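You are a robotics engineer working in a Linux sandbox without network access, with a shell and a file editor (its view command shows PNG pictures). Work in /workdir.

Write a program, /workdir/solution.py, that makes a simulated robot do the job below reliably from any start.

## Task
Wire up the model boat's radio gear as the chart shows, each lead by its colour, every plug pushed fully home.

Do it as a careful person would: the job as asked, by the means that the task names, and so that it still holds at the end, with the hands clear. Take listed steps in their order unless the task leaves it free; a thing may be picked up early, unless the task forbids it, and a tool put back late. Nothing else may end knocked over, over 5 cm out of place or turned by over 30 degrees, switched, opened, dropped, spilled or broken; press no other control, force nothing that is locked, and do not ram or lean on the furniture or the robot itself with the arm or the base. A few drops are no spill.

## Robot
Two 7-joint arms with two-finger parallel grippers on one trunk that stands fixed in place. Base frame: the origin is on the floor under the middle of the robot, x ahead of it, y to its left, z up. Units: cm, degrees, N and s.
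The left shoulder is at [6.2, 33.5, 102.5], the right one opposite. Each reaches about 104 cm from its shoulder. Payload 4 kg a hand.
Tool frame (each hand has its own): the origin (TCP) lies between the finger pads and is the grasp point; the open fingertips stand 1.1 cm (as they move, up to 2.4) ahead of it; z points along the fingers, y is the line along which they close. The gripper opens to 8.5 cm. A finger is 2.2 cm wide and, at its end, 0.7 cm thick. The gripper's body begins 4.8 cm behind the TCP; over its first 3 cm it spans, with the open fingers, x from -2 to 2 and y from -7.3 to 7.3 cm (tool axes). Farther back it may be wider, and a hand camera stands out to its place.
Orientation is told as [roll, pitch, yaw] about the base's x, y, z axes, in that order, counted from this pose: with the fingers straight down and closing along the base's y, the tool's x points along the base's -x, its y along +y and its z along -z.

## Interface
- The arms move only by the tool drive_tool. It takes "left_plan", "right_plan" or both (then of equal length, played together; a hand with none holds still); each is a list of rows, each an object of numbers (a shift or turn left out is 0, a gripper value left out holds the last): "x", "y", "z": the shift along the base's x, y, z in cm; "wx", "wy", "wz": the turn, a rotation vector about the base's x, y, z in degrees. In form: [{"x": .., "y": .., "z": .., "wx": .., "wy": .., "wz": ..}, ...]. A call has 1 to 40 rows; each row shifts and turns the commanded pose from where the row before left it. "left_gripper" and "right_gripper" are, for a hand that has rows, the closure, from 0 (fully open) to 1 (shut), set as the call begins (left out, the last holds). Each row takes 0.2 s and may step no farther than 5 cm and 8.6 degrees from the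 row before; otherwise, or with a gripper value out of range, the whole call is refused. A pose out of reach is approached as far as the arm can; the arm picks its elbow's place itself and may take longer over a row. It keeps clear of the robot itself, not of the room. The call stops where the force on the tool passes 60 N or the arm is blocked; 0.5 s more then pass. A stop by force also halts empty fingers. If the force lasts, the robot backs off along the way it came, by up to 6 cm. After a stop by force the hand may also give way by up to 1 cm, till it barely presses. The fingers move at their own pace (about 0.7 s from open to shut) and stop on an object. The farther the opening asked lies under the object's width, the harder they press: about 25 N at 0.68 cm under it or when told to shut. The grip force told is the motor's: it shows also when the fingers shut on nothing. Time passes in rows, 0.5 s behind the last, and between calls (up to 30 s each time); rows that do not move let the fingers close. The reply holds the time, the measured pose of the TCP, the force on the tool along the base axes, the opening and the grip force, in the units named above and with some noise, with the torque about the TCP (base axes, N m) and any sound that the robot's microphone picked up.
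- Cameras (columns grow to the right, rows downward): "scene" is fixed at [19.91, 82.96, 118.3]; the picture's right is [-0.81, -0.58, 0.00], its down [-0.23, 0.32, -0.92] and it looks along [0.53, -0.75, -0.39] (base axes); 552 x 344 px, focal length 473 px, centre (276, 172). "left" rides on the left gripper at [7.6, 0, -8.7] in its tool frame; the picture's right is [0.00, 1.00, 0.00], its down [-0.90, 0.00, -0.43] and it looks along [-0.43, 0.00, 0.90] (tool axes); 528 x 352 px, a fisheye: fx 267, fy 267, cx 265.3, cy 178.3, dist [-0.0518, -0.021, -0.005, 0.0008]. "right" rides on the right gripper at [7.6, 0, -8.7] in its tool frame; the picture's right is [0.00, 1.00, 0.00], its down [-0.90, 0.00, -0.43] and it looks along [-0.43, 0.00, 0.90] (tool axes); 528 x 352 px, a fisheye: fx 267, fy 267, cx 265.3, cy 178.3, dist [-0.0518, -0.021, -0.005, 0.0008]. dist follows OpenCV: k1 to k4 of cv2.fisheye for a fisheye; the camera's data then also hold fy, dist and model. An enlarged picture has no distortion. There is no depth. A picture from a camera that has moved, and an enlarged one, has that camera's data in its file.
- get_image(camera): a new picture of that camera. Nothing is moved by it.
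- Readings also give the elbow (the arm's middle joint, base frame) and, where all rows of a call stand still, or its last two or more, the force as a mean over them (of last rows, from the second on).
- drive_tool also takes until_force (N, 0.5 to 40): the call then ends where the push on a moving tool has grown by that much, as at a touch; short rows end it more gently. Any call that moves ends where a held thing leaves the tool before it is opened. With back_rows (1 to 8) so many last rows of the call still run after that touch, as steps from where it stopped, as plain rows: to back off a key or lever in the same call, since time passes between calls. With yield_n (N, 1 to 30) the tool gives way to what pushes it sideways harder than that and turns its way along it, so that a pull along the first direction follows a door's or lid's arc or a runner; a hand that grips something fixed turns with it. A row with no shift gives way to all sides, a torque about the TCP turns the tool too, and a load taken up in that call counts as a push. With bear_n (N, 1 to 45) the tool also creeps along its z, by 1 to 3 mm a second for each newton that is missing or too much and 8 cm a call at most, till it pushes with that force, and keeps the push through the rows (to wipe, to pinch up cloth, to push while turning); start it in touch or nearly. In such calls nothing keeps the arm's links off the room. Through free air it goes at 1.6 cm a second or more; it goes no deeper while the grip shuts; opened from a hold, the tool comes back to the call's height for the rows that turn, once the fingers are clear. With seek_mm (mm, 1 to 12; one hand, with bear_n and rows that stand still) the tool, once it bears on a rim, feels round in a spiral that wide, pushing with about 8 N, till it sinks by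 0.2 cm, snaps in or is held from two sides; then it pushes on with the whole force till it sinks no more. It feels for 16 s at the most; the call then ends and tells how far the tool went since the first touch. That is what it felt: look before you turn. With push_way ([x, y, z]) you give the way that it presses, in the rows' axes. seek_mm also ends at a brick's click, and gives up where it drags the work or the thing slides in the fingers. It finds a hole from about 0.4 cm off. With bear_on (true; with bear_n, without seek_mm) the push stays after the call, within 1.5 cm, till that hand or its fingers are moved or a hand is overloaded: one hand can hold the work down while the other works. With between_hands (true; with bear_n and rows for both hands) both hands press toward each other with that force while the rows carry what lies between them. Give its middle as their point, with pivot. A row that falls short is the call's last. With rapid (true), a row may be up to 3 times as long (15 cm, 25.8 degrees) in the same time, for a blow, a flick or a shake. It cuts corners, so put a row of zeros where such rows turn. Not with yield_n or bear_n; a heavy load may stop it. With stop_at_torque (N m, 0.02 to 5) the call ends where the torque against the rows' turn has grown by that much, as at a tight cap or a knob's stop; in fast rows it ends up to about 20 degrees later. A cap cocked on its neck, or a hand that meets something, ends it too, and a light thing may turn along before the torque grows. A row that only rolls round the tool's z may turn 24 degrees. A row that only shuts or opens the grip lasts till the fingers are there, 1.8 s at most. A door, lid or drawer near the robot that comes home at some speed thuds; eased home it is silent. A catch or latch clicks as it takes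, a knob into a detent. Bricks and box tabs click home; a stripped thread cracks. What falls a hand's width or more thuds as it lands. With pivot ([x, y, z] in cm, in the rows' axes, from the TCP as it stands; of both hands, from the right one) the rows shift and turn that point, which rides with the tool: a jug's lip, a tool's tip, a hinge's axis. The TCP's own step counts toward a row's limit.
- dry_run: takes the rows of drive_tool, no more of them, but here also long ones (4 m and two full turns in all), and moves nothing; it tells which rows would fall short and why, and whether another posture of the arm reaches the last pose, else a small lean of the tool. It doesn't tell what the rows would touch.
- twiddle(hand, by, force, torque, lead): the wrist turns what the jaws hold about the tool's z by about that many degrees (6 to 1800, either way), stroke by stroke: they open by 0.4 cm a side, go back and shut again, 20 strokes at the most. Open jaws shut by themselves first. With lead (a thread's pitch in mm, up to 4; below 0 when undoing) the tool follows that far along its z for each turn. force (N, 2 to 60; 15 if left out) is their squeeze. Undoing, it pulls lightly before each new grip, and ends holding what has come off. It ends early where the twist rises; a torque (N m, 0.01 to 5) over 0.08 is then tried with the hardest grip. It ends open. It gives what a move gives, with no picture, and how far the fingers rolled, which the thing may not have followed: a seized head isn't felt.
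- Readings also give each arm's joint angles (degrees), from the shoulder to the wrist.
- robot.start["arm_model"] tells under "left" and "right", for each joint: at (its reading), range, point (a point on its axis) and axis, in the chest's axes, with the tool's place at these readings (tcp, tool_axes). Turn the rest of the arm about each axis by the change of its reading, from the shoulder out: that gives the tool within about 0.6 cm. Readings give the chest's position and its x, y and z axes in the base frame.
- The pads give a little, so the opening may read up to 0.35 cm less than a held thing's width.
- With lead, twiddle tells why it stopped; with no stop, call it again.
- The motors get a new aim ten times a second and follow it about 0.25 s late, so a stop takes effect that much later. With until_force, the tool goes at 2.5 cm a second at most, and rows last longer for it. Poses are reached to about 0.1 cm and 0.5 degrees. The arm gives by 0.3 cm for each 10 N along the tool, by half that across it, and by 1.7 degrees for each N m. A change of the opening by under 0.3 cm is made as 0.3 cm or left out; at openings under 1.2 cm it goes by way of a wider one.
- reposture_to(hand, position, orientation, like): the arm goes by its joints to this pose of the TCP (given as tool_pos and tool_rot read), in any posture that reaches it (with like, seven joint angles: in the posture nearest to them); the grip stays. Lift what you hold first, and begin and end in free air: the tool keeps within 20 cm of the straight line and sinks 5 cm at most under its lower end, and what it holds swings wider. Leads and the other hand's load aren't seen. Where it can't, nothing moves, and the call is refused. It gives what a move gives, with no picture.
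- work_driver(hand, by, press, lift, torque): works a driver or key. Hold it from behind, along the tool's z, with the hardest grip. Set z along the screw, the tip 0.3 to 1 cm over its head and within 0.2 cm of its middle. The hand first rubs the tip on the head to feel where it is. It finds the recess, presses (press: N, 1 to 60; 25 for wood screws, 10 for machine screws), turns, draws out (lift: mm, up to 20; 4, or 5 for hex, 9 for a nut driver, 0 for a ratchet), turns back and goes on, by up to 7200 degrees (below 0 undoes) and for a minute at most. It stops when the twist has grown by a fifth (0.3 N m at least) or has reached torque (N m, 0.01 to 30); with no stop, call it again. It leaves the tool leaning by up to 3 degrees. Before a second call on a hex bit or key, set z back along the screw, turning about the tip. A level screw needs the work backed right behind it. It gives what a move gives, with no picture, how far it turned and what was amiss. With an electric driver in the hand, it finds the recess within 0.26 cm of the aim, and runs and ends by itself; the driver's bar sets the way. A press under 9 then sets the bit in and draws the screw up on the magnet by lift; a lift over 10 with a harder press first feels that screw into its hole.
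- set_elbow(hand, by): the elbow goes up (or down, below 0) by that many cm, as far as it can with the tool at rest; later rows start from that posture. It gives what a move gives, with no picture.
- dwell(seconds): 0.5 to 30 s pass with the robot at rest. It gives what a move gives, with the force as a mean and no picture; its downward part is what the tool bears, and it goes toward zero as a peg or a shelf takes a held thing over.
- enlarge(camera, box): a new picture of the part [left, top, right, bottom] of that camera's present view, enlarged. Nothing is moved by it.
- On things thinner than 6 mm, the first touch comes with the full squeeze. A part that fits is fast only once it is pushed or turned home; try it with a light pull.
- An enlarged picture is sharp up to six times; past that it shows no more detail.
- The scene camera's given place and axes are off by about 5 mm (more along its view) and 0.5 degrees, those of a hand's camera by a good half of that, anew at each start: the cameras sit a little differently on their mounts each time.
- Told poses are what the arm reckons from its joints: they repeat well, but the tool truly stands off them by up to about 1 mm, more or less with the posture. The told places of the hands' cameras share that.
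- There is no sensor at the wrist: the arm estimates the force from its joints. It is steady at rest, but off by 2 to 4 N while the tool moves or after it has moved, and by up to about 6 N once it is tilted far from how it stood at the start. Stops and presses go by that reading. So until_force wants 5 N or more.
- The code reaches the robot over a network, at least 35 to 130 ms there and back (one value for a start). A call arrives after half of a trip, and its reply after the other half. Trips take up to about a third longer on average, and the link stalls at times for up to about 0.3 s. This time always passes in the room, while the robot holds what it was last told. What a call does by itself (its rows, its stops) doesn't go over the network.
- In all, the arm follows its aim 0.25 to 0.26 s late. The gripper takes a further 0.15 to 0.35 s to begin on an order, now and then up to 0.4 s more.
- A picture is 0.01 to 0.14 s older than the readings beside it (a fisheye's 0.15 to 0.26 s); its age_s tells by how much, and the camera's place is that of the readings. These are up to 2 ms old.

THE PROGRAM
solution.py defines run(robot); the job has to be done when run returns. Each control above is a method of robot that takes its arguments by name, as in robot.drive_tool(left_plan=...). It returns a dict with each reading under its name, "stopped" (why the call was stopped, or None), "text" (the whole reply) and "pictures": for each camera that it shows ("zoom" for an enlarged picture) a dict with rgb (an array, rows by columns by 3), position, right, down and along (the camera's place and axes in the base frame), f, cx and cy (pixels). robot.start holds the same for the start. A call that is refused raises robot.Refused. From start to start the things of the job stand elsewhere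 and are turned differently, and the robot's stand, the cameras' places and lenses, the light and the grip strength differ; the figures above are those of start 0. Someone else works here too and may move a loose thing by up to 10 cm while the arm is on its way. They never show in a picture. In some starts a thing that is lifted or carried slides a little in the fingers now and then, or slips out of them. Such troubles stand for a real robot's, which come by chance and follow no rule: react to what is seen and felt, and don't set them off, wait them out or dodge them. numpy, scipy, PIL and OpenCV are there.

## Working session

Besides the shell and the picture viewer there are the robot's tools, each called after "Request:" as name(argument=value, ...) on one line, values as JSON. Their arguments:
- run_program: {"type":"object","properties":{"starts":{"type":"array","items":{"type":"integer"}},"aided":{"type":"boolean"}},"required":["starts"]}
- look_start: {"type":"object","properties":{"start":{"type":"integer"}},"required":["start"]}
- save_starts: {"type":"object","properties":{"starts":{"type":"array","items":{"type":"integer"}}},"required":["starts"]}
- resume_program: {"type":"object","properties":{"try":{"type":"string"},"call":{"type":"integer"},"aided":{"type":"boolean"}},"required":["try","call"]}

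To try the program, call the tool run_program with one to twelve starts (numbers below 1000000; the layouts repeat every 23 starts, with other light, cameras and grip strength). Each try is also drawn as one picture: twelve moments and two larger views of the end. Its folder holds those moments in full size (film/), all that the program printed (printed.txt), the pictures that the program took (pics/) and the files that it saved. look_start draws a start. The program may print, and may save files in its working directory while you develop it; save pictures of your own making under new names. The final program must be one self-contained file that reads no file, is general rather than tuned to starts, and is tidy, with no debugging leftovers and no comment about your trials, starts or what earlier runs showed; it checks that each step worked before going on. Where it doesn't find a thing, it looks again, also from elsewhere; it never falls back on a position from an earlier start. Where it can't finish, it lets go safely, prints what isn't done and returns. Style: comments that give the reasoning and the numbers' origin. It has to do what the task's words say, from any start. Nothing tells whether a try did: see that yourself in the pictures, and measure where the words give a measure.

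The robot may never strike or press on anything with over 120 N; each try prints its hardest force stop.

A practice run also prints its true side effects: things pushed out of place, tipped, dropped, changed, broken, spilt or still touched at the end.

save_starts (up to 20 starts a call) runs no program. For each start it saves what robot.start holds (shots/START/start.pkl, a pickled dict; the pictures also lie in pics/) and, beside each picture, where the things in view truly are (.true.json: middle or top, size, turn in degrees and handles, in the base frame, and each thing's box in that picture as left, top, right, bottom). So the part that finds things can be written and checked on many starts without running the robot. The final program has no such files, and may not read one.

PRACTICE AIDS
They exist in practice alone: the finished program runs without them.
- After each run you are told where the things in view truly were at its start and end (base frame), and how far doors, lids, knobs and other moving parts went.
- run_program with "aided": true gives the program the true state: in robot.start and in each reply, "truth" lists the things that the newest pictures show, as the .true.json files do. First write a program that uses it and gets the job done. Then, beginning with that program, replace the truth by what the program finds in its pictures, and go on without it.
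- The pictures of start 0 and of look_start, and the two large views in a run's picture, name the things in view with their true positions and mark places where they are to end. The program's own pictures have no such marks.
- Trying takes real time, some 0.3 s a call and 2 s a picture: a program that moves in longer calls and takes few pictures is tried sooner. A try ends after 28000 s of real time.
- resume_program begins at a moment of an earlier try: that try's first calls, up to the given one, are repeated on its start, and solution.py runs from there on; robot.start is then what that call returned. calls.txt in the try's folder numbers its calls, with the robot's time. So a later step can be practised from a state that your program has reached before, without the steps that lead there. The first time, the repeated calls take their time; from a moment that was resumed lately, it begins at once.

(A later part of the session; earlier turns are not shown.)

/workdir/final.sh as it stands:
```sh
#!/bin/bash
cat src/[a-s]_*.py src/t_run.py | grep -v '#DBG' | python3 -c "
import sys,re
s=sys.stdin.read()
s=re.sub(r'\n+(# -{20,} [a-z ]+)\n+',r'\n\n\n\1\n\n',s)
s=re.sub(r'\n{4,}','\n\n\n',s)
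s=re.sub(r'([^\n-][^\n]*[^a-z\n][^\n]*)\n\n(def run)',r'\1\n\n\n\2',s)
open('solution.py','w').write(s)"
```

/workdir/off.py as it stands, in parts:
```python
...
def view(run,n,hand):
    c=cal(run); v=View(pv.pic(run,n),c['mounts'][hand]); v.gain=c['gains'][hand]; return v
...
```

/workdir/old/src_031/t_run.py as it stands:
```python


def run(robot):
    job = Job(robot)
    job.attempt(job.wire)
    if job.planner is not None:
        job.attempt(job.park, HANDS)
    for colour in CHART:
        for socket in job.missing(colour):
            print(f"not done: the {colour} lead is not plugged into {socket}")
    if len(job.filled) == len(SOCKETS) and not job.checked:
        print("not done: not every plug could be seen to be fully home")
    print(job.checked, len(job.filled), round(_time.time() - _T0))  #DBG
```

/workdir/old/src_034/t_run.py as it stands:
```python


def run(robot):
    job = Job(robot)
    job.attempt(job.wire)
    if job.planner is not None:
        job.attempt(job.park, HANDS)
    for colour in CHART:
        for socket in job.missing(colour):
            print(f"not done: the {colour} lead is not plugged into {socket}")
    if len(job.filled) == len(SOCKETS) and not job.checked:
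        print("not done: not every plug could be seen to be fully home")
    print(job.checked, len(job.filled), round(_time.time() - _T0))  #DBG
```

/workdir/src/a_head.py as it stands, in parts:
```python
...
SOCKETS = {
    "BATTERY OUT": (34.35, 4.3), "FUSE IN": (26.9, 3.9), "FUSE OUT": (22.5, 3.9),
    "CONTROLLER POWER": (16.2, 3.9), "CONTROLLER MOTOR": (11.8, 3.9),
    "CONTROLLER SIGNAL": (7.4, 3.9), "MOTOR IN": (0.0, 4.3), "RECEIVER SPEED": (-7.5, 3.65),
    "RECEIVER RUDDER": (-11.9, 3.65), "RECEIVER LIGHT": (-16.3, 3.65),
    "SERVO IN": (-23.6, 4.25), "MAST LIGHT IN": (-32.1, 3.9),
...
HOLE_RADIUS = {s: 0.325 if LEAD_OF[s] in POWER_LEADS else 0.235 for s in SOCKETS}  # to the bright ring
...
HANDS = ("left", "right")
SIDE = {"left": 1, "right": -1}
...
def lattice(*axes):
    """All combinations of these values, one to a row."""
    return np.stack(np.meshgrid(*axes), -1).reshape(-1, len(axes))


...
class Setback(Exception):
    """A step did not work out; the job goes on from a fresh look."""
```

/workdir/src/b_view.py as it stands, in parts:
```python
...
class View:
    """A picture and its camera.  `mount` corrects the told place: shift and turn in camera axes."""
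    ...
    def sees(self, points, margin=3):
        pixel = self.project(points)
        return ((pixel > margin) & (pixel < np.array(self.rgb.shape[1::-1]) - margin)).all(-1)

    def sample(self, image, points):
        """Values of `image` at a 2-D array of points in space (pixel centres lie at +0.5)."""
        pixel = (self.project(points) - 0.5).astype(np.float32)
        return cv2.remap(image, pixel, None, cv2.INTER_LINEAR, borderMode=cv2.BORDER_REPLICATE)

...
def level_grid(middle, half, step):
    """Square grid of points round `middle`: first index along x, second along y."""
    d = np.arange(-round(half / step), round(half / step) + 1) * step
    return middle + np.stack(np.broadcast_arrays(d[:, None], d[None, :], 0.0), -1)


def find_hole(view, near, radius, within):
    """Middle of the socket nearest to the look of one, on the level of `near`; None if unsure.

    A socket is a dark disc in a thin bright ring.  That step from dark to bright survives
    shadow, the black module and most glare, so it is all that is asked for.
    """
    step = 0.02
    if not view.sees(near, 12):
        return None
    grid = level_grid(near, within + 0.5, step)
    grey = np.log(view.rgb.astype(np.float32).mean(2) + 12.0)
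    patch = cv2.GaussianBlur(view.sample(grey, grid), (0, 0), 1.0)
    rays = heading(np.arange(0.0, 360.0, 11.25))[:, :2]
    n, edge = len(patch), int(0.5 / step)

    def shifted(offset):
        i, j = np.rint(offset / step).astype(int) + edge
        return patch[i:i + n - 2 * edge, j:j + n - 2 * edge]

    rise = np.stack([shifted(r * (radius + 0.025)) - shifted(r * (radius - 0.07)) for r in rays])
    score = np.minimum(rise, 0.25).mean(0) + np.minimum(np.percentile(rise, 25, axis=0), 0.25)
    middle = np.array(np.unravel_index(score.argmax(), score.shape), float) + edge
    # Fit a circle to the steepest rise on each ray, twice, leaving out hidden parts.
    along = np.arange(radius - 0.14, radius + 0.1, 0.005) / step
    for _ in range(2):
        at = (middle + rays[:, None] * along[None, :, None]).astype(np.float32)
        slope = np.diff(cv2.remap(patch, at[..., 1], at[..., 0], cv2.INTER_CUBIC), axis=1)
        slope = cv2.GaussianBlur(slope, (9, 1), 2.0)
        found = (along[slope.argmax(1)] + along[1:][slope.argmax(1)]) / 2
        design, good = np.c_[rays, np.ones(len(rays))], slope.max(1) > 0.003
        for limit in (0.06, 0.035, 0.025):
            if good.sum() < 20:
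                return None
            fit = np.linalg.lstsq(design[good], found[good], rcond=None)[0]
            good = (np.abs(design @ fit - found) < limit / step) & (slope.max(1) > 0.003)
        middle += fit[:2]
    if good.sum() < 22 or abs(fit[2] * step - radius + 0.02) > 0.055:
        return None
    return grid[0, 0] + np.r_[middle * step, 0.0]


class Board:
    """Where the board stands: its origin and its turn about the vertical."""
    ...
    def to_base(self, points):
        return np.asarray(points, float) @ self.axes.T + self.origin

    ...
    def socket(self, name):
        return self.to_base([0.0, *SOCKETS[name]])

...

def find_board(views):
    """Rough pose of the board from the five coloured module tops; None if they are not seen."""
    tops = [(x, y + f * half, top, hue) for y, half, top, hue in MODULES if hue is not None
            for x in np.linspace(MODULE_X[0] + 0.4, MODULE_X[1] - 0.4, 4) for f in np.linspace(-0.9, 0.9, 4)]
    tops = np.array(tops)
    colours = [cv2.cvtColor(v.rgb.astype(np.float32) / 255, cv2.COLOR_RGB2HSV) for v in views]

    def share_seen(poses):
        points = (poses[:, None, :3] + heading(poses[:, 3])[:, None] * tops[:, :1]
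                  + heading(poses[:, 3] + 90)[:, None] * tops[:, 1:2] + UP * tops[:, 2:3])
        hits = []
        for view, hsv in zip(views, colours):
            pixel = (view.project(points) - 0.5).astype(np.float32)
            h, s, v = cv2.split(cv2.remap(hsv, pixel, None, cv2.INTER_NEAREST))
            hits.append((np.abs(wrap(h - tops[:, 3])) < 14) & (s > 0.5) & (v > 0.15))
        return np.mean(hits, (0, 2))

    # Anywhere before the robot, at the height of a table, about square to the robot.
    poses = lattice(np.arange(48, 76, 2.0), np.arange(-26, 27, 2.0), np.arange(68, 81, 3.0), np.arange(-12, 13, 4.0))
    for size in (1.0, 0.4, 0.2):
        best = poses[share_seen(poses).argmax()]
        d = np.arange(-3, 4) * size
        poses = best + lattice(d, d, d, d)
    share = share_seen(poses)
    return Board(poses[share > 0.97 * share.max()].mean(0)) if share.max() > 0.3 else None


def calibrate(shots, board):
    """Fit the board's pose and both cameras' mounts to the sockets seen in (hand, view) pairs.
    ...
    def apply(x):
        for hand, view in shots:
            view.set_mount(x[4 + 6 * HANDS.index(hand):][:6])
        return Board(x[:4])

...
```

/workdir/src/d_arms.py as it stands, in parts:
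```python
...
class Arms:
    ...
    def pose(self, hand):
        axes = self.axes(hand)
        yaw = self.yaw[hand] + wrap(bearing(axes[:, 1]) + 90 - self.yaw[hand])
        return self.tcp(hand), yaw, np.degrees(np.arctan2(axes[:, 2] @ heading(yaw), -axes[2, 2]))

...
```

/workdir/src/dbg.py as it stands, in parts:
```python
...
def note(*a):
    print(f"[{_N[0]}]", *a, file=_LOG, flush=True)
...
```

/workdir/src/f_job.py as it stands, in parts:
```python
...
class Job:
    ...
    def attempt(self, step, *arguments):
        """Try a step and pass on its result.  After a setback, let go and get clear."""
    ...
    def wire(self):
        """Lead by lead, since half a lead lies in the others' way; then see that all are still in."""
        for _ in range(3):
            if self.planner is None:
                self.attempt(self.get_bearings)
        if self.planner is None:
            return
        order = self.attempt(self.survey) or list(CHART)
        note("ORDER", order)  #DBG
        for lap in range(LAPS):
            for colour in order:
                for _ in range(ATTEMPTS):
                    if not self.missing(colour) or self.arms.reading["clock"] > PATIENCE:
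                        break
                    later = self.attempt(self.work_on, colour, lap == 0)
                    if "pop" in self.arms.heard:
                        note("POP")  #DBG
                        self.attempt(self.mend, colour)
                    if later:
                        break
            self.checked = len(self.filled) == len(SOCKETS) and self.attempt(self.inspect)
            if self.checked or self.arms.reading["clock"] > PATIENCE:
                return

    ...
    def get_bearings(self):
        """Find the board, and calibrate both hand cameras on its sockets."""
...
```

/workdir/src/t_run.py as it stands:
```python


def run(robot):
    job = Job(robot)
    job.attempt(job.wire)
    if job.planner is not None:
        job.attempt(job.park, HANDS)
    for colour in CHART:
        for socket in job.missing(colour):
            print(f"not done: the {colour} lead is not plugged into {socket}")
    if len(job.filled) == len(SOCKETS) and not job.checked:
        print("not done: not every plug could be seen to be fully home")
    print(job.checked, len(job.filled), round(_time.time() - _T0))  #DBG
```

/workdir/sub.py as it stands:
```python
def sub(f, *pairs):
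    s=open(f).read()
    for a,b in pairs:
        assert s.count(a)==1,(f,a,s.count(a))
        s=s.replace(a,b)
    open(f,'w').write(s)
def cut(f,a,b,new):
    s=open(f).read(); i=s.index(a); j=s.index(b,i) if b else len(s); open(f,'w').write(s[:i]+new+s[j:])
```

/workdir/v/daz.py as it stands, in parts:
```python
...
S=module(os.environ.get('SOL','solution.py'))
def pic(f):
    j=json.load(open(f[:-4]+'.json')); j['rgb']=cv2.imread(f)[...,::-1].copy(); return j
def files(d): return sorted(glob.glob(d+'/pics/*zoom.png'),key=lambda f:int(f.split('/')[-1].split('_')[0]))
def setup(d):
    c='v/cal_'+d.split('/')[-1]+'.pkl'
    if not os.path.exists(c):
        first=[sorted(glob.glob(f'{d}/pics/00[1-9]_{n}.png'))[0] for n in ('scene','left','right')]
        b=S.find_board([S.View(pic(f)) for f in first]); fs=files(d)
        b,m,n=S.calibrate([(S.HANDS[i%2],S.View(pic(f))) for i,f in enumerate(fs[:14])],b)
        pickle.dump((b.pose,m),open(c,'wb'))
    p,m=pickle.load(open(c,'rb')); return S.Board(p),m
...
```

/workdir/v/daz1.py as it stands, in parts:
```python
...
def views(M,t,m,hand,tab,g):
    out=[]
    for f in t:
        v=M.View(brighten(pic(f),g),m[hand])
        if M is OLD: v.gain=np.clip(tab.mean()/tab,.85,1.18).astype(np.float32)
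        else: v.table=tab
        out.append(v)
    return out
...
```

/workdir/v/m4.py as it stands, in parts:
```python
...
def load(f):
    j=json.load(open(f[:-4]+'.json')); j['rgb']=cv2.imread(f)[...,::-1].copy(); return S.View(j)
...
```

Request:
run_program(starts=[104,1015,1006,1016], aided=false)

```text
start 104: the program ran to its end; ended at 1235 s after 686 calls; force stops 0; side effects: none; picture: runs/037_start104/film.png
truly, at the start (base frame, cm): red lead middle [86.8, 20.9, 74.2]; red plug middle [79.4, 22.6, 74.6], turned -94.0 degrees; red plug middle [79.1, 17.1, 74.6], turned -94.0 degrees; orange lead middle [80.8, 34.2, 74.2]; orange plug middle [73.8, 40.5, 74.6], turned -115.0 degrees; orange plug middle [71.5, 35.4, 74.6], turned -115.0 degrees; blue lead middle [82.1, 1.1, 74.2]; blue plug middle [76.2, 8.3, 74.6], turned -124.0 degrees; blue plug middle [73.1, 3.7, 74.6], turned -124.0 degrees; yellow lead middle [85.3, -16.8, 74.2]; yellow plug middle [76.8, -12.5, 74.6], turned -100.0 degrees; yellow plug middle [75.8, -17.9, 74.6], turned -100.0 degrees; green lead middle [82.8, -34.4, 74.2]; green plug middle [73.6, -31.5, 74.6], turned -91.0 degrees; green plug middle [73.6, -37.1, 74.6], turned -91.0 degrees; white lead middle [82.6, -8.2, 74.2]
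truly, at the end (base frame, cm): red lead middle [62.3, 34.5, 82.6]; red plug middle [60.8, 27.8, 79.1], turned -73.0 degrees; red plug middle [60.8, 35.2, 79.5], turned -75.0 degrees; orange lead middle [63.4, 16.7, 82.2]; orange plug middle [60.8, 17.2, 79.1], turned -144.0 degrees; orange plug middle [60.8, 23.4, 79.1], turned -90.0 degrees; blue lead middle [65.9, 7.4, 82.7]; blue plug middle [60.8, 12.8, 79.1], turned -95.0 degrees; blue plug middle [60.8, 1.0, 79.5], turned -56.0 degrees; yellow lead middle [56.8, 2.8, 81.8]; yellow plug middle [60.8, 8.4, 78.9], turned 172.0 degrees; yellow plug middle [60.8, -6.4, 78.7], turned -84.0 degrees; green lead middle [64.4, -14.2, 83.2]; green plug middle [60.8, -22.6, 79.3], turned -84.0 degrees; green plug middle [60.8, -10.8, 78.7], turned -23.0 degrees; white lead middle [65.0, -22.8, 83.2]
True 12 829

start 1015: the program ran to its end; ended at 6039 s after 2765 calls; force stops 0; side effects: none; picture: runs/037_start1015/film.png
truly, at the start (base frame, cm): red lead middle [87.3, 19.4, 74.3]; red plug middle [79.0, 20.9, 74.6], turned -81.0 degrees; red plug middle [79.8, 15.4, 74.6], turned -81.0 degrees; orange lead middle [86.4, 29.2, 74.2]; orange plug middle [80.8, 36.7, 74.6], turned -126.0 degrees; orange plug middle [77.5, 32.2, 74.6], turned -126.0 degrees; blue lead middle [82.3, 5.8, 74.2]; blue plug middle [74.5, 11.0, 74.6], turned -106.0 degrees; blue plug middle [72.9, 5.7, 74.6], turned -106.0 degrees; yellow lead middle [82.2, -12.3, 74.2]; yellow plug middle [72.7, -13.9, 74.6], turned -64.0 degrees; yellow plug middle [75.2, -18.9, 74.6], turned -64.0 degrees; green lead middle [81.5, -25.1, 74.2]; green plug middle [72.0, -23.5, 74.6], turned -83.0 degrees; green plug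 middle [72.7, -29.0, 74.6], turned -83.0 degrees; white lead middle [81.3, -2.7, 74.2]
truly, at the end (base frame, cm): red lead middle [79.7, 32.6, 75.1]; red plug middle [75.3, 32.0, 74.7], turned 93.0 degrees; red plug middle [75.4, 28.2, 74.8], turned -162.0 degrees; orange lead middle [81.3, 28.5, 74.3]; orange plug middle [79.7, 36.0, 74.7], turned -150.0 degrees; orange plug middle [77.4, 37.5, 74.7], turned -162.0 degrees; blue lead middle [69.9, 7.3, 76.6]; blue plug middle [79.0, 2.4, 74.7], turned 18.0 degrees; blue plug middle [70.0, 10.1, 74.7], turned -2.0 degrees; yellow lead middle [80.4, -17.0, 74.5]; yellow plug middle [71.8, -16.8, 74.7], turned -75.0 degrees; yellow plug middle [71.6, -21.6, 74.9], turned -68.0 degrees; green lead middle [82.9, -29.6, 74.3]; green plug middle [74.8, -24.7, 74.7], turned -99.0 degrees; green plug middle [73.0, -32.2, 74.7], turned -89.0 degrees; white lead middle [81.3, -2.7, 74.2]
 did not close on the barrel
setback: the fingers did not close on a plug in FUSE IN
setback: the fingers did not close on a plug in BATTERY OUT
setback: there is no free place for the red plug
setback: the fingers did not close on a plug in FUSE IN
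setback: the fingers did not close on a plug in BATTERY OUT
setback: there is no free place for the red plug
setback: the fingers did not close on a plug in FUSE IN
setback: the fingers did not close on a plug in BATTERY OUT
setback: the fingers did not close on the barrel
setback: the fingers did not close on the barrel
setback: the fingers did not close on the barrel
setback: the fingers did not close on the barrel
setback: the fingers did not close on the barrel
setback: the fingers did not close on the barrel
setback: the fingers did not close on the cord
setback: something is in the fingers' way
setback: the fingers did not close on a plug in CONTROLLER POWER
setback: the fingers did not close on a plug in FUSE OUT
setback: the fingers did not close on the cord
setback: the fingers did not close on a plug in CONTROLLER POWER
setback: the fingers did not close on a plug in FUSE OUT
setback: the fingers did not close on a plug in MOTOR IN
setback: the fingers did not close on the barrel
setback: the blue plug does not go into CONTROLLER MOTOR
setback: the blue plug does not go into MOTOR IN
setback: something is in the fingers' way
setback: the fingers did not close on the cord
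setback: the blue plug does not go into CONTROLLER MOTOR
setback: the fingers did not close on a plug in MAST LIGHT IN
setback: the fingers did not close on the cord
setback: the fingers did not close on a plug in RECEIVER LIGHT
setback: the fingers did not close on a plug in MAST LIGHT IN
setback: the fingers did not close on the barrel
not done: the red lead is not plugged into BATTERY OUT
not done: the red lead is not plugged into FUSE IN
not done: the orange lead is not plugged into FUSE OUT
not done: the orange lead is not plugged into CONTROLLER POWER
not done: the blue lead is not plugged into CONTROLLER MOTOR
not done: the blue lead is not plugged into MOTOR IN
not done: the yellow lead is not plugged into RECEIVER SPEED
not done: the yellow lead is not plugged into CONTROLLER SIGNAL
not done: the green lead is not plugged into RECEIVER RUDDER
not done: the green lead is not plugged into SERVO IN
not done: the white lead is not plugged into RECEIVER LIGHT
not done: the white lead is not plugged into MAST LIGHT IN
False 0 4237

start 1006: the program ran to its end; ended at 1713 s after 953 calls; force stops 0; side effects: none; picture: runs/037_start1006/film.png
truly, at the start (base frame, cm): red lead middle [83.1, 32.8, 74.4]; red plug middle [73.8, 32.9, 74.6], turned -73.0 degrees; red plug middle [75.3, 27.6, 74.6], turned -74.0 degrees; orange lead middle [80.2, 38.5, 74.2]; orange plug middle [72.7, 44.1, 74.6], turned -110.0 degrees; orange plug middle [70.9, 38.9, 74.6], turned -110.0 degrees; blue lead middle [81.7, 14.0, 74.2]; blue plug middle [73.5, 18.4, 74.6], turned -101.0 degrees; blue plug middle [72.4, 12.9, 74.6], turned -101.0 degrees; yellow lead middle [87.5, -7.9, 74.2]; yellow plug middle [79.7, -4.6, 74.6], turned -97.0 degrees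; yellow plug middle [79.0, -10.1, 74.6], turned -97.0 degrees; green lead middle [86.5, -18.8, 74.2]; green plug middle [76.9, -19.6, 74.6], turned -69.0 degrees; green plug middle [78.9, -24.7, 74.6], turned -69.0 degrees; white lead middle [80.7, 1.9, 74.2]
truly, at the end (base frame, cm): red lead middle [66.3, 41.4, 83.5]; red plug middle [60.8, 45.2, 79.5], turned -85.0 degrees; red plug middle [60.8, 37.8, 79.1], turned -63.0 degrees; orange lead middle [64.3, 27.5, 82.2]; orange plug middle [60.8, 27.2, 79.1], turned -123.0 degrees; orange plug middle [60.8, 33.4, 79.1], turned -72.0 degrees; blue lead middle [65.9, 18.0, 82.2]; blue plug middle [60.8, 22.8, 79.1], turned -75.0 degrees; blue plug middle [60.8, 11.0, 79.5], turned -40.0 degrees; yellow lead middle [65.5, 10.4, 82.1]; yellow plug middle [60.8, 18.4, 78.9], turned -100.0 degrees; yellow plug middle [60.8, 3.6, 78.7], turned -86.0 degrees; green lead middle [64.2, -5.1, 80.5]; green plug middle [60.8, -12.6, 79.3], turned -75.0 degrees; green plug middle [60.8, -0.8, 78.7], turned -19.0 degrees; white lead middle [64.1, -14.3, 80.9]
True 12 1140

start 1016: the program ran to its end; ended at 1472 s after 809 calls; force stops 0; side effects: none; picture: runs/037_start1016/film.png
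truly, at the start (base frame, cm): red lead middle [86.4, 25.2, 74.2]; red plug middle [78.3, 25.3, 74.6], turned -86.0 degrees; red plug middle [78.7, 19.8, 74.6], turned -86.0 degrees; orange lead middle [81.0, 35.9, 74.2]; orange plug middle [74.7, 42.8, 74.6], turned -120.0 degrees; orange plug middle [71.9, 37.9, 74.6], turned -120.0 degrees; blue lead middle [86.3, 13.5, 74.2]; blue plug middle [78.3, 16.0, 74.6], turned -97.0 degrees; blue plug middle [77.7, 10.6, 74.6], turned -97.0 degrees; yellow lead middle [80.7, -15.2, 74.2]; yellow plug middle [72.5, -10.3, 74.6], turned -104.0 degrees; yellow plug middle [71.1, -15.6, 74.6], turned -105.0 degrees; green lead middle [90.6, -21.5, 74.2]; green plug middle [81.1, -22.5, 74.6], turned -67.0 degrees; green plug middle [83.3, -27.6, 74.6], turned -67.0 degrees; white lead middle [81.1, -0.2, 74.2]
truly, at the end (base frame, cm): red lead middle [62.1, 40.5, 81.9]; red plug middle [60.8, 32.8, 79.1], turned -68.0 degrees; red plug middle [60.8, 40.2, 79.5], turned -48.0 degrees; orange lead middle [63.8, 22.1, 81.9]; orange plug middle [60.8, 22.2, 79.1], turned -137.0 degrees; orange plug middle [60.8, 28.4, 79.1], turned -78.0 degrees; blue lead middle [65.2, 11.1, 81.6]; blue plug middle [60.8, 17.8, 79.1], turned -117.0 degrees; blue plug middle [60.8, 6.0, 79.5], turned -112.0 degrees; yellow lead middle [64.1, 7.7, 80.9]; yellow plug middle [60.8, -1.4, 78.7], turned -84.0 degrees; yellow plug middle [60.8, 13.4, 78.9], turned -9.0 degrees; green lead middle [64.9, -10.9, 80.5]; green plug middle [60.8, -5.8, 78.7], turned -156.0 degrees; green plug middle [60.8, -17.6, 79.3], turned -88.0 degrees; white lead middle [65.1, -18.2, 82.5]
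setback: the sockets do not show well enough
True 12 1014
```

```bash
cd /workdir && for s in 1015 1016 1006 104; do echo == $s; grep -E "calib|views|tables|board" runs/037_start$s/log.txt | head -8 | cut -c1-220; done; grep -v "^  <" runs/037_start1015/log.txt | sed -n 4,22p | cut -c1-200; python3 - <<'E'
import sys; sys.path.insert(0,'v')
import os; os.environ['SOL']='old/solution_034.py'
from daz import *
d='runs/037_start1015'
fs=files(d)[:14]
ims=[cv2.resize(cv2.imread(f),(240,240)) for f in fs[0::2]+fs[1::2]]
z=np.zeros_like(ims[0])
cv2.imwrite('v/a.png',np.vstack([np.hstack(ims[:4]),np.hstack(ims[4:7]+[z]),np.hstack(ims[7:11]),np.hstack(ims[11:]+[z])]))
E
```

```text
== 1015
[25] calib [59.18  0.84 73.68 -1.91  0.22 -0.08 -0.14 -0.29 -0.04 -2.08 -0.02  0.15 -1.53 -0.02  0.   -0.11] 19 9 0.11
[25] views {'left': 6, 'right': 3}
[28] tables {'left': array([170.17, 175.72, 184.07], dtype=float32), 'right': array([210.89, 216.02, 222.96], dtype=float32)}
== 1016
[25] calib [60.83  5.8  73.99 -0.01  0.    0.03 -0.08 -0.01  0.03  0.04 -0.1   0.04  0.25 -0.05  0.07 -0.01] 40 38 0.059
[25] views {'left': 7, 'right': 2}
[50] calib [60.8   5.83 74.   -0.03  0.    0.01 -0.11 -0.12  0.    0.14 -0.09  0.09  0.24 -0.17 -0.2   0.27] 42 36 0.048
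[50] views {'left': 6, 'right': 3}
[53] tables {'left': array([168.88, 160.  , 150.13], dtype=float32), 'right': array([169.62, 166.33, 162.12], dtype=float32)}
== 1006
[25] calib [60.68 10.96 74.   -0.21 -0.01 -0.09 -0.49 -0.13 -0.17  0.4  -0.12  0.34  0.03  0.23  0.03  0.46] 67 66 0.064
[25] views {'left': 7, 'right': 7}
[28] tables {'left': array([182.26, 171.  , 164.68], dtype=float32), 'right': array([199.17, 188.66, 182.12], dtype=float32)}
== 104
[25] calib [60.83  0.97 73.96  0.03  0.27  0.02 -0.46  0.09 -0.15  0.34  0.13  0.35  0.07 -0.02 -0.6  -0.11] 65 65 0.043
[25] views {'left': 7, 'right': 7}
[28] tables {'left': array([256., 256., 256.], dtype=float32), 'right': array([124.85, 131.67, 139.41], dtype=float32)}
[36]    red 0.45[80.6 15.1  0.3 23.2 27.4] 0.36[79.3 20.5  0.6 11.1 31. ]
[36]    orange 0.50[ 80.8  36.1   1.5 326.7 -15. ] 0.40[ 77.7  31.6   1.6 324.5 -17.2]
[36]    blue 0.51[ 75.5  11.1   2.3 335.5 -13.4]
[36]    white 0.57[64.2 14.4  3.8 78.7 30.3] 0.51[ 67.6  35.1   2.4 279.   26.1] 0.49[63.  19.3  5.6 -0.  70.6]
[42]    red 0.54[78.5 21.1  0.7 12.8 -7. ] 0.42[79.5 14.8  1.9  7.1 19.5]
[42]    blue 0.45[ 73.    4.9   1.4 348.1   8.4] 0.32[ 73.8  10.5   2.4 333.6  46. ]
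[42]    yellow 0.51[ 73.3 -14.3   1.1  35.2  20.6]
[42]    white 0.66[ 64.2 -14.3   3.8  87.7  17.2] 0.58[ 72.3  -4.5   0.5 352.5 -41.1] 0.58[ 64.1  -8.9   3.7 260.2 -30.9]
[51]    yellow 0.73[ 75.3 -18.8   2.6  26.5  -6.3] 0.73[ 72.8 -13.8   2.6  24.2   8.7]
[51]    green 0.76[ 72.7 -29.1   2.5 366.9   0.2] 0.75[ 72.1 -23.5   2.4   6.9   3.5]
[51]    white 0.94[ 71.8  -4.1   2.6 348.8   1.7] 0.66[ 63.6  -8.1   5.5 280.3  26.8] 0.53[ 66.3 -33.1   3.8 101.5  45.6]
[51] ORDER ['green', 'red', 'yellow', 'orange', 'blue', 'white']
[57]    yellow 0.87[ 75.2 -18.9   2.7  27.   -1.9]
[57]    green 0.90[ 72.1 -23.5   2.6   6.8   0.2] 0.89[ 72.7 -29.    2.5   7.    1.7]
[57]    white 0.57[ 63.9 -25.6   8.7 214.9  80. ] 0.51[ 65.1 -26.1   8.  168.5  62.8] 0.49[ 62.3 -35.8   3.6 161.3  64.8]
[57]   option left [ 72.07 -23.55  76.3    6.77   0.  ] None inf clutter 0.0
[57]   option right [ 72.07 -23.55  76.3    6.77   0.  ] (0, array([-0.51,  0.  ,  1.6 ])) 5.0 clutter 0.0
[57]   option left [ 72.74 -29.03  76.23   6.98   0.  ] None inf clutter 0.0
[57]   option right [ 72.74 -29.03  76.23   6.98   0.  ] (0, array([-0.51,  0.  ,  1.6 ])) 5.0 clutter 0.0
```

View /workdir/v/a.png

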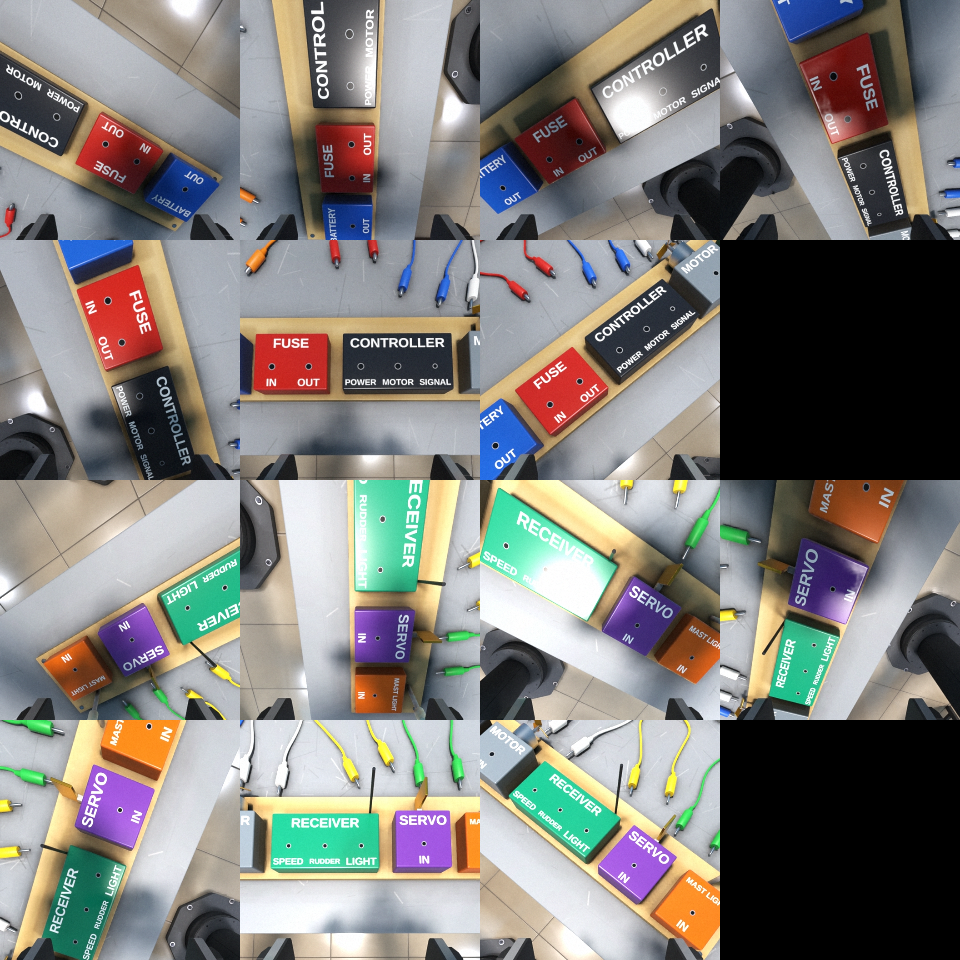

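```bash
cd /workdir && ./final.sh && cat > v/cal1.py <<'E'
from daz import *
import re
def dirs():
    seen={}
    for d in sorted(glob.glob('runs/0*_start*')):
        run,st=re.match(r'runs/(\d+)_start(\d+)',d).groups()
        if int(run)>=21 and len(files(d))>=16 and glob.glob(d+'/pics/00[1-9]_scene.png') and os.path.exists(d+'/pics/000_left.png'): seen[int(st)]=d
    return [seen[k] for k in sorted(seen)]
def job(d):
    first=[sorted(glob.glob(f'{d}/pics/00[1-9]_{n}.png'))[0] for n in ('scene','left','right')]
    b=S.find_board([S.View(pic(f)) for f in first]); fs=files(d)
    shots=[(S.HANDS[i%2],S.View(pic(f))) for i,f in enumerate(fs[:14])]
    b2,m,n=S.calibrate(shots,b)
    holes={h:sum(S.find_hole(v,b2.socket(s),S.HOLE_RADIUS[s],0.25) is not None for hh,v in shots if hh==h for s in S.SOCKETS) for h in S.HANDS}
    err=max(np.linalg.norm(b.socket(s)-b2.socket(s)) for s in S.SOCKETS)
    return d,b.pose,b2.pose,err,n,holes,max(np.abs(m[h]).max() for h in m)
if __name__=='__main__':
    with Pool(2) as P: res=P.map(job,dirs())
    pickle.dump(res,open('v/cal1.pkl','wb'))
    np.set_printoptions(precision=2,suppress=True)
    print(len(res),np.percentile([r[3] for r in res],[50,90,95,100]))
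    for r in sorted(res,key=lambda r:-r[3])[:6]: print(*r)
    print()
    for r in sorted(res,key=lambda r:min(r[5].values()))[:10]: print(*r)
    print(np.percentile([r[6] for r in res],[50,90,98]))
E
time timeout 575 python3 v/cal1.py
```

```text
89 [0.7  1.15 1.32 2.05]
runs/034_start109 [61.4  10.4  72.26  0.8 ] [60.79 10.78 73.97  0.01] 2.05000459634672 {'left': 7, 'right': 7} {'left': 34, 'right': 31} 0.40678564803872364
runs/022_start26 [59.17  1.03 73.01  0.99] [59.67  1.16 74.06  2.96] 1.9315739788144035 {'left': 5, 'right': 7} {'left': 5, 'right': 27} 3.0663625987037912
runs/033_start80 [60.91 -9.41 72.74  0.37] [60.82 -9.09 74.05 -0.19] 1.4109975241454622 {'left': 7, 'right': 7} {'left': 37, 'right': 32} 0.63222039615527
runs/031_start57 [61.   -9.36 72.79  0.6 ] [60.72 -8.95 73.96  0.11] 1.3547322258906502 {'left': 7, 'right': 7} {'left': 34, 'right': 31} 0.660342036825304
runs/022_start38 [61.09  0.85 72.86  0.66] [60.75  0.93 73.98 -0.03] 1.332742753410213 {'left': 7, 'right': 7} {'left': 34, 'right': 30} 0.21372692163043772
runs/031_start65 [60.24  0.78 72.96 -0.48] [60.66  0.89 74.08 -0.03] 1.3066811065220947 {'left': 7, 'right': 7} {'left': 30, 'right': 26} 0.43797173985602855

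runs/037_start1015 [58.96  0.92 73.14 -0.99] [59.18  0.84 73.68 -1.91] 0.9443848424500301 {'left': 6, 'right': 3} {'left': 12, 'right': 3} 2.080581041148811
runs/022_start26 [59.17  1.03 73.01  0.99] [59.67  1.16 74.06  2.96] 1.9315739788144035 {'left': 5, 'right': 7} {'left': 5, 'right': 27} 3.0663625987037912
runs/037_start1016 [60.63  5.88 73.94  0.04] [60.83  5.8  73.99 -0.01] 0.24638234930132935 {'left': 7, 'right': 2} {'left': 34, 'right': 6} 0.25351830509215456
runs/032_start79 [60.72  5.88 73.55  0.04] [60.93  5.99 74.01 -0.07] 0.5497297738646126 {'left': 7, 'right': 5} {'left': 39, 'right': 9} 0.9182340654782868
runs/031_start49 [60.8   0.86 73.42 -0.  ] [60.68  0.98 73.96  0.07] 0.5758897924978646 {'left': 7, 'right': 5} {'left': 36, 'right': 10} 0.634336937767519
runs/030_start69 [61.12 11.47 73.12 -0.37] [60.8  11.11 73.93 -0.05] 1.0219230007017923 {'left': 7, 'right': 5} {'left': 25, 'right': 10} 0.40922328282883624
runs/022_start31 [60.68  5.86 73.22  0.42] [60.69  6.   73.97  0.06] 0.7921664406308782 {'left': 7, 'right': 5} {'left': 27, 'right': 11} 0.8741698803795791
runs/028_start40 [60.97 10.9  72.92  0.04] [60.86 10.82 74.06 -0.21] 1.1695544483508413 {'left': 7, 'right': 5} {'left': 35, 'right': 11} 0.4005461177745419
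runs/026_start44 [60.79  5.86 73.39  0.34] [60.88  5.95 73.92  0.07] 0.5962287829761914 {'left': 7, 'right': 5} {'left': 35, 'right': 11} 0.33543687953254725
runs/032_start75 [60.99 -9.33 72.84 -0.56] [60.94 -9.   73.95 -0.03] 1.215131210524366 {'left': 7, 'right': 5} {'left': 32, 'right': 13} 0.3251854097651896
[0.45 0.78 1.26]
real	2m47.894s
user	4m53.911s
sys	0m10.286s
```

```bash
cd /workdir && cat > v/cal2.py <<'E'
from daz import *
R={r[0]:r for r in pickle.load(open('v/cal1.pkl','rb'))}
rows=[]
for d in ('runs/037_start1016','runs/032_start79','runs/031_start49','runs/034_start109'):
    b=S.Board(R[d][2]); fs=files(d); row=[]
    shots=[(S.HANDS[i%2],S.View(pic(f))) for i,f in enumerate(fs[:14])]
    b,m,n=S.calibrate(shots,b)
    for h,v in shots[1::2]:
        for s in ('RECEIVER LIGHT','SERVO IN'):
            g=S.level_grid(b.socket(s),0.7,0.0175)
            im=np.ascontiguousarray(v.sample(v.rgb,g)[...,::-1])
            ok=S.find_hole(v,b.socket(s),0.235,0.3) is not None
            cv2.circle(im,(6,6),4,(0,255,0) if ok else (0,0,255),-1); row.append(im)
    rows.append(np.hstack(row))
cv2.imwrite('v/a.png',np.vstack(rows))
E
python3 v/cal2.py
```

```text
(no output)
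```

View /workdir/v/a.png

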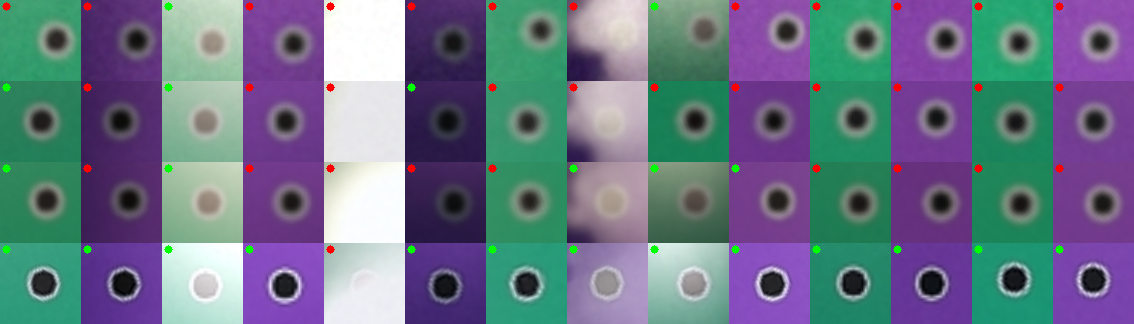

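```bash
cd /workdir && grep -n "def find_board" -A 70 src/b_view.py | sed -n '18,72p' && grep -n "def get_bearings" -A 24 src/f_job.py
```

```text
151-    # Anywhere before the robot, at the height of a table, about square to the robot.
152-    poses = lattice(np.arange(48, 76, 2.0), np.arange(-26, 27, 2.0), np.arange(68, 81, 3.0), np.arange(-12, 13, 4.0))
153-    for size in (1.0, 0.4, 0.2):
154-        best = poses[share_seen(poses).argmax()]
155-        d = np.arange(-3, 4) * size
156-        poses = best + lattice(d, d, d, d)
157-    share = share_seen(poses)
158-    return Board(poses[share > 0.97 * share.max()].mean(0)) if share.max() > 0.3 else None
159-
160-
161-def calibrate(shots, board):
162-    """Fit the board's pose and both cameras' mounts to the sockets seen in (hand, view) pairs.
163-
164-    The mounts are told to about 3 mm and 0.3 degrees only, which is more than a hole's radius.
165-    Returns the board, the mounts and, for each hand, the number of views that bear them out.
166-    """
167-    guess = np.r_[board.pose, np.zeros(12)]
168-    prior = np.r_[np.full(4, 2.0), np.tile([0.4, 0.4, 0.4, 0.4, 0.4, 0.4], 2)]
169-
170-    def apply(x):
171-        for hand, view in shots:
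172-            view.set_mount(x[4 + 6 * HANDS.index(hand):][:6])
173-        return Board(x[:4])
174-
175-    def misses(x, seen):
176-        """How far each line of sight passes from its socket, in the picture's two directions."""
177-        placed = apply(x)
178-        return np.array([(v.project(placed.socket(name)) - pixel) / v.focal * depth
179-                         for _, v, name, pixel, depth in seen])
180-
181-    x, seen = guess, []
182-    for within in (1.2, 0.5):
183-        board, seen = apply(x), []
184-        for hand, view in shots:
185-            for name in SOCKETS:
186-                hole = find_hole(view, board.socket(name), HOLE_RADIUS[name], within)
187-                if hole is not None:
188-                    seen.append((hand, view, name, view.project(hole), np.linalg.norm(hole - view.at)))
189-        if len(seen) < 8:
190-            return board, dict.fromkeys(HANDS, np.zeros(6)), dict.fromkeys(HANDS, 0)
191-        # Told poses are good to about 1 mm, so that is the scale of an honest miss.
192-        x = least_squares(lambda x: np.r_[misses(x, seen).ravel() / 0.1, (x - guess) / prior], x, loss="soft_l1").x
193-    good = np.linalg.norm(misses(x, seen), axis=1) < 0.25
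194-    note("calib", np.round(x, 2), len(seen), good.sum(), np.sqrt((misses(x, seen)[good] ** 2).mean()).round(3))  #DBG
195-    keep("calib", dict(x=x, seen=[(h, v.told_at, v.told_axes, v.focal, v.middle, n, p, d) for h, v, n, p, d in seen]))  #DBG
196-    counts = {h: len({id(s[1]) for s, ok in zip(seen, good) if ok and s[0] == h}) for h in HANDS}
197-    return apply(x), dict(zip(HANDS, x[4:].reshape(2, 6))), counts
198-
65:    def get_bearings(self):
66-        """Find the board, and calibrate both hand cameras on its sockets."""
67-        arms = self.arms
68-        arms.move({h: [(np.array([52.0, 26.0 * SIDE[h], 104.0]), arms.yaw[h], 0.0)] for h in HANDS}, gap=8.5)
69-        for hand in HANDS:
70-            arms.settle_posture(hand)
71-        board = find_board([View(arms.call("get_image", camera="scene")["pictures"]["scene"])] + [arms.picture(h) for h in HANDS])
72-        if board is None:
73-            raise Setback("the board is not in sight")
74-        # Turning the hand tells the camera's sideways errors from the board's place; leaning it, the others.
75-        shots, turn = [], {h: np.sign(arms.yaw[h]) for h in HANDS}
76-        for yaw, lean, y in ((150, 0, 24), (90, 0, 22), (30, 0, 20), (-70, -8, 20), (-70, 38, 16), (0, 30, 16), (40, 35, 20)):
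77-            arms.move({h: [looking_at(board.to_base([0, y * SIDE[h], 4]), 24, yaw * turn[h], lean)] for h in HANDS})
78-            shots += [(h, arms.picture(h, WIDE_BOX)) for h in HANDS]
79-        self.board, arms.mounts, counts = calibrate(shots, board)
80-        note("views", counts)  #DBG
81-        if min(counts.values()) < 3:
82-            raise Setback("the sockets do not show well enough")
83-        arms.move({h: [looking_at(self.board.to_base([17, 30 * SIDE[h], 0]), 36, 0, 26)] for h in HANDS})
84-        arms.tables = {h: table_colour(arms.picture(h, WIDE_BOX), self.board) for h in HANDS}
85-        self.planner = Planner(arms, self.board, self.filled)
86-        keep("cal", dict(board=self.board.pose, mounts=arms.mounts, tables=arms.tables))  #DBG
87-        note("tables", arms.tables)  #DBG
88-
89-    def bring_out(self, hand):
```

```bash
cd /workdir && python3 - <<'E'
from sub import *
sub('src/b_view.py',
('def find_hole(view, near, radius, within):','def find_hole(view, near, radius, within, blur=0.0):'),
('''shadow, the black module and most glare, so it is all that is asked for.
''','''shadow, the black module and most glare, so it is all that is asked for.
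    A soft picture makes the disc look smaller; `blur` is allowed for that.
'''),
('np.arange(radius - 0.14, radius + 0.1, 0.005)','np.arange(radius - 0.14 - blur / 2, radius + 0.1, 0.005)'),
('abs(fit[2] * step - radius + 0.02) > 0.055:','not -0.075 - blur < fit[2] * step - radius < 0.035:'),
('def find_board(views):','def find_board(views, near=None):'),
('''five coloured module tops; None if they are not seen."""''','''five coloured module tops, near an earlier one if that is given; None if not seen."""'''),
('''    # Anywhere before the robot, at the height of a table, about square to the robot.
    poses = lattice(np.arange(48, 76, 2.0), np.arange(-26, 27, 2.0), np.arange(68, 81, 3.0), np.arange(-12, 13, 4.0))
''','''    if near is None:  # anywhere before the robot, at the height of a table, about square to the robot
        poses = lattice(np.arange(48, 76, 2.0), np.arange(-26, 27, 2.0), np.arange(68, 81, 3.0), np.arange(-12, 13, 4.0))
    else:
        poses = near.pose[None]
'''),
('if share.max() > 0.3 else None','if share.max() > 0.3 or near else None'),
('''    Returns the board, the mounts and, for each hand, the number of views that bear them out.
''','''    Returns the board and the mounts.  A fit that has taken the labels' round letters for holes finds a third
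    as many as there are sockets in view, a true one three quarters or more; so each camera has to show half.
'''),
('for within in (1.2, 0.5):','for within in (1.0, 0.5, 0.3):'),
('HOLE_RADIUS[name], within)','HOLE_RADIUS[name], within, blur=0.05)'),
('''            return board, dict.fromkeys(HANDS, np.zeros(6)), dict.fromkeys(HANDS, 0)
''','''            raise Setback("the sockets do not show")
'''),
('''    counts = {h: len({id(s[1]) for s, ok in zip(seen, good) if ok and s[0] == h}) for h in HANDS}
    return apply(x), dict(zip(HANDS, x[4:].reshape(2, 6))), counts
''','''    board, found = apply(x), Counter(s[0] for s, ok in zip(seen, good) if ok)
    in_view = Counter(hand for hand, view in shots for name in SOCKETS if view.sees(board.socket(name), 12))
    note("shares", found, in_view)  #DBG
    if any(found[hand] < max(8, in_view[hand] / 2) for hand in HANDS):
        raise Setback("the sockets do not show well enough")
    return board, dict(zip(HANDS, x[4:].reshape(2, 6)))
'''))
sub('src/f_job.py',
('''    def get_bearings(self):
        """Find the board, and calibrate both hand cameras on its sockets."""''','''    def get_bearings(self, aside):
        """Find the board, and calibrate both hand cameras on its sockets.  All views are shifted by `aside`."""'''),
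('np.array([52.0, 26.0 * SIDE[h], 104.0])','np.array([52.0, (26.0 + aside) * SIDE[h], 104.0])'),
('board.to_base([0, y * SIDE[h], 4]), 24,','board.to_base([aside, (y + aside) * SIDE[h], 4]), 24,'),
('''        self.board, arms.mounts, counts = calibrate(shots, board)
        note("views", counts)  #DBG
        if min(counts.values()) < 3:
            raise Setback("the sockets do not show well enough")
''','''        # Glare on the modules can put the first estimate 2 cm off; it falls elsewhere in each of these views.
        self.board, arms.mounts = calibrate(shots, find_board([view for _, view in shots], board))
'''),
('''        for _ in range(3):
            if self.planner is None:
                self.attempt(self.get_bearings)
''','''        for aside in (0.0, 2.0, 4.0, 1.0):
            if self.planner is None:
                self.attempt(self.get_bearings, aside)
'''))
E
./final.sh; python3 lint.py
sed -i 's/b,m,n=S.calibrate(\[(S.HANDS\[i%2\],S.View(pic(f))) for i,f in enumerate(fs\[:14\])\],b)/sh=[(S.HANDS[i%2],S.View(pic(f))) for i,f in enumerate(fs[:14])]; b,m=S.calibrate(sh,S.find_board([v for _,v in sh],b))/' v/daz.py
cat > v/cal3.py <<'E'
from daz import *
R={r[0]:r for r in pickle.load(open('v/cal1.pkl','rb'))}
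def job(d):
    b=S.Board(R[d][1]); fs=files(d)
    shots=[(S.HANDS[i%2],S.View(pic(f))) for i,f in enumerate(fs[:14])]
    b1=S.find_board([v for _,v in shots],b)
    try: b2,m=S.calibrate(shots,b1)
    except S.Setback as e: return d,b1.pose,str(e),9,0,9,9
    share=min(np.mean([S.find_hole(v,b2.socket(s),S.HOLE_RADIUS[s],0.25,0.05) is not None for hh,v in shots if hh==h for s in S.SOCKETS if v.sees(b2.socket(s),12)]) for h in S.HANDS)
    err=max(np.linalg.norm(b1.socket(s)-b2.socket(s)) for s in S.SOCKETS)
    return d,b1.pose,b2.pose,round(err,2),round(share,2),round(max(np.abs(m[h]).max() for h in m),2),np.abs(b2.pose-R[d][2]).max().round(2)
if __name__=='__main__':
    with Pool(2) as P: res=P.map(job,list(R))
    np.set_printoptions(precision=2,suppress=True)
    for k,name in ((3,'rough err'),(4,'share'),(5,'mount'),(6,'change')):
        print(name,np.percentile([r[k] for r in res],[0,5,50,95,100]))
        for r in sorted(res,key=lambda r:r[k]*(1 if k==4 else -1))[:4]: print('  ',*r)
    P=np.array([r[2] for r in res if not isinstance(r[2],str)]); O=np.array([R[r[0]][2] for r in res if not isinstance(r[2],str) and r[6]<0.8])
    print('new sd',P.std(0),'old sd',O.std(0))
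E
time timeout 575 python3 v/cal3.py
```

```text
unused global _
unused global run
1911 lines; over 130: 4 over 140: 0 132
rough err [0.17 0.22 0.49 1.37 3.09]
   runs/031_start65 [61.19  1.45 71.14 -0.43] [60.66  0.89 74.07 -0.03] 3.09 0.95 0.46 0.0
   runs/031_start53 [61.2  10.91 71.38 -0.  ] [60.83 10.86 73.95 -0.01] 2.6 0.91 0.71 0.05
   runs/033_start94 [61.15 -8.25 72.17  0.26] [60.89 -9.01 73.98  0.01] 2.0 0.97 0.63 0.0
   runs/037_start1015 [60.95  0.8  72.53  0.05] [60.72  0.84 74.01  0.03] 1.49 0.97 0.3 1.95
share [0.85 0.89 0.95 0.97 0.97]
   runs/037_start1016 [60.89  5.83 73.49  0.03] [60.81  5.87 73.98 -0.07] 0.5 0.85 0.19 0.08
   runs/026_start43 [60.67  1.   73.64 -0.02] [60.7   1.01 73.98  0.09] 0.35 0.86 0.56 0.07
   runs/022_start29 [60.82 -9.2  73.41  0.06] [60.72 -9.08 74.03 -0.04] 0.65 0.88 0.54 0.02
   runs/030_start71 [61.07 -9.04 73.33 -0.07] [60.95 -9.11 73.95 -0.1 ] 0.64 0.88 0.26 0.01
mount [0.19 0.25 0.46 0.86 0.96]
   runs/031_start50 [60.86  5.81 73.71 -0.01] [60.71  5.88 73.98 -0.2 ] 0.38 0.94 0.96 0.04
   runs/028_start52 [60.99 -9.15 73.22  0.13] [60.82 -9.16 73.99 -0.26] 0.86 0.94 0.94 0.01
   runs/028_start56 [60.83  5.94 73.74  0.34] [60.73  6.09 74.01  0.13] 0.38 0.94 0.91 0.03
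   runs/032_start79 [60.93  5.83 73.42  0.16] [60.93  6.   73.98 -0.07] 0.6 0.91 0.89 0.03
change [0.   0.   0.01 0.06 2.84]
   runs/022_start26 [60.68  1.08 73.86 -0.13] [60.71  1.07 74.03  0.12] 0.24 0.97 0.35 2.84
   runs/037_start1015 [60.95  0.8  72.53  0.05] [60.72  0.84 74.01  0.03] 1.49 0.97 0.3 1.95
   runs/037_start1016 [60.89  5.83 73.49  0.03] [60.81  5.87 73.98 -0.07] 0.5 0.85 0.19 0.08
   runs/026_start43 [60.67  1.   73.64 -0.02] [60.7   1.01 73.98  0.09] 0.35 0.86 0.56 0.07
new sd [0.09 6.09 0.03 0.12] old sd [0.09 6.16 0.04 0.12]
real	3m7.242s
user	5m32.087s
sys	0m8.218s
```

```bash
cd /workdir && cat > v/cal4.py <<'E'
from daz import *
import collections
R=pickle.load(open('v/cal1.pkl','rb'))
R=[r for r in R if r[6]<1]
def job(a):
    r,off=a; d=r[0]; fs=files(d)
    shots=[(S.HANDS[i%2],S.View(pic(f))) for i,f in enumerate(fs[:14])]
    try: b2,m=S.calibrate(shots,S.Board(r[2]+off))
    except S.Setback as e: return off,'refused'
    return off,'right' if np.abs(b2.pose-r[2]).max()<0.15 else f'WRONG {d} {(b2.pose-r[2]).round(2)}'
if __name__=='__main__':
    offs=[(0.4,0.5,-3,0.4),(0.4,-0.5,-4,-0.4),(0,0,2,0),(-1,0,-1,0),(-1.8,0,-1,-1),(-1.8,0,-1,1),(-1.8,0,0,0),(2,0,0,0),(0,2,0,0),(0,4.4,0,0)]
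    tot=collections.defaultdict(collections.Counter)
    with Pool(2) as P:
        for off,x in P.imap(job,[(r,o) for o in offs for r in R[::6]]): tot[off][x]+=1
    for o in offs: print(o,dict(tot[o]))
E
time timeout 575 python3 v/cal4.py
```

```text
(0.4, 0.5, -3, 0.4) {'right': 15}
(0.4, -0.5, -4, -0.4) {'right': 14, 'refused': 1}
(0, 0, 2, 0) {'right': 15}
(-1, 0, -1, 0) {'right': 15}
(-1.8, 0, -1, -1) {'refused': 15}
(-1.8, 0, -1, 1) {'refused': 15}
(-1.8, 0, 0, 0) {'refused': 15}
(2, 0, 0, 0) {'refused': 15}
(0, 2, 0, 0) {'refused': 15}
(0, 4.4, 0, 0) {'refused': 15}
real	2m57.571s
user	5m47.045s
sys	0m0.736s
```

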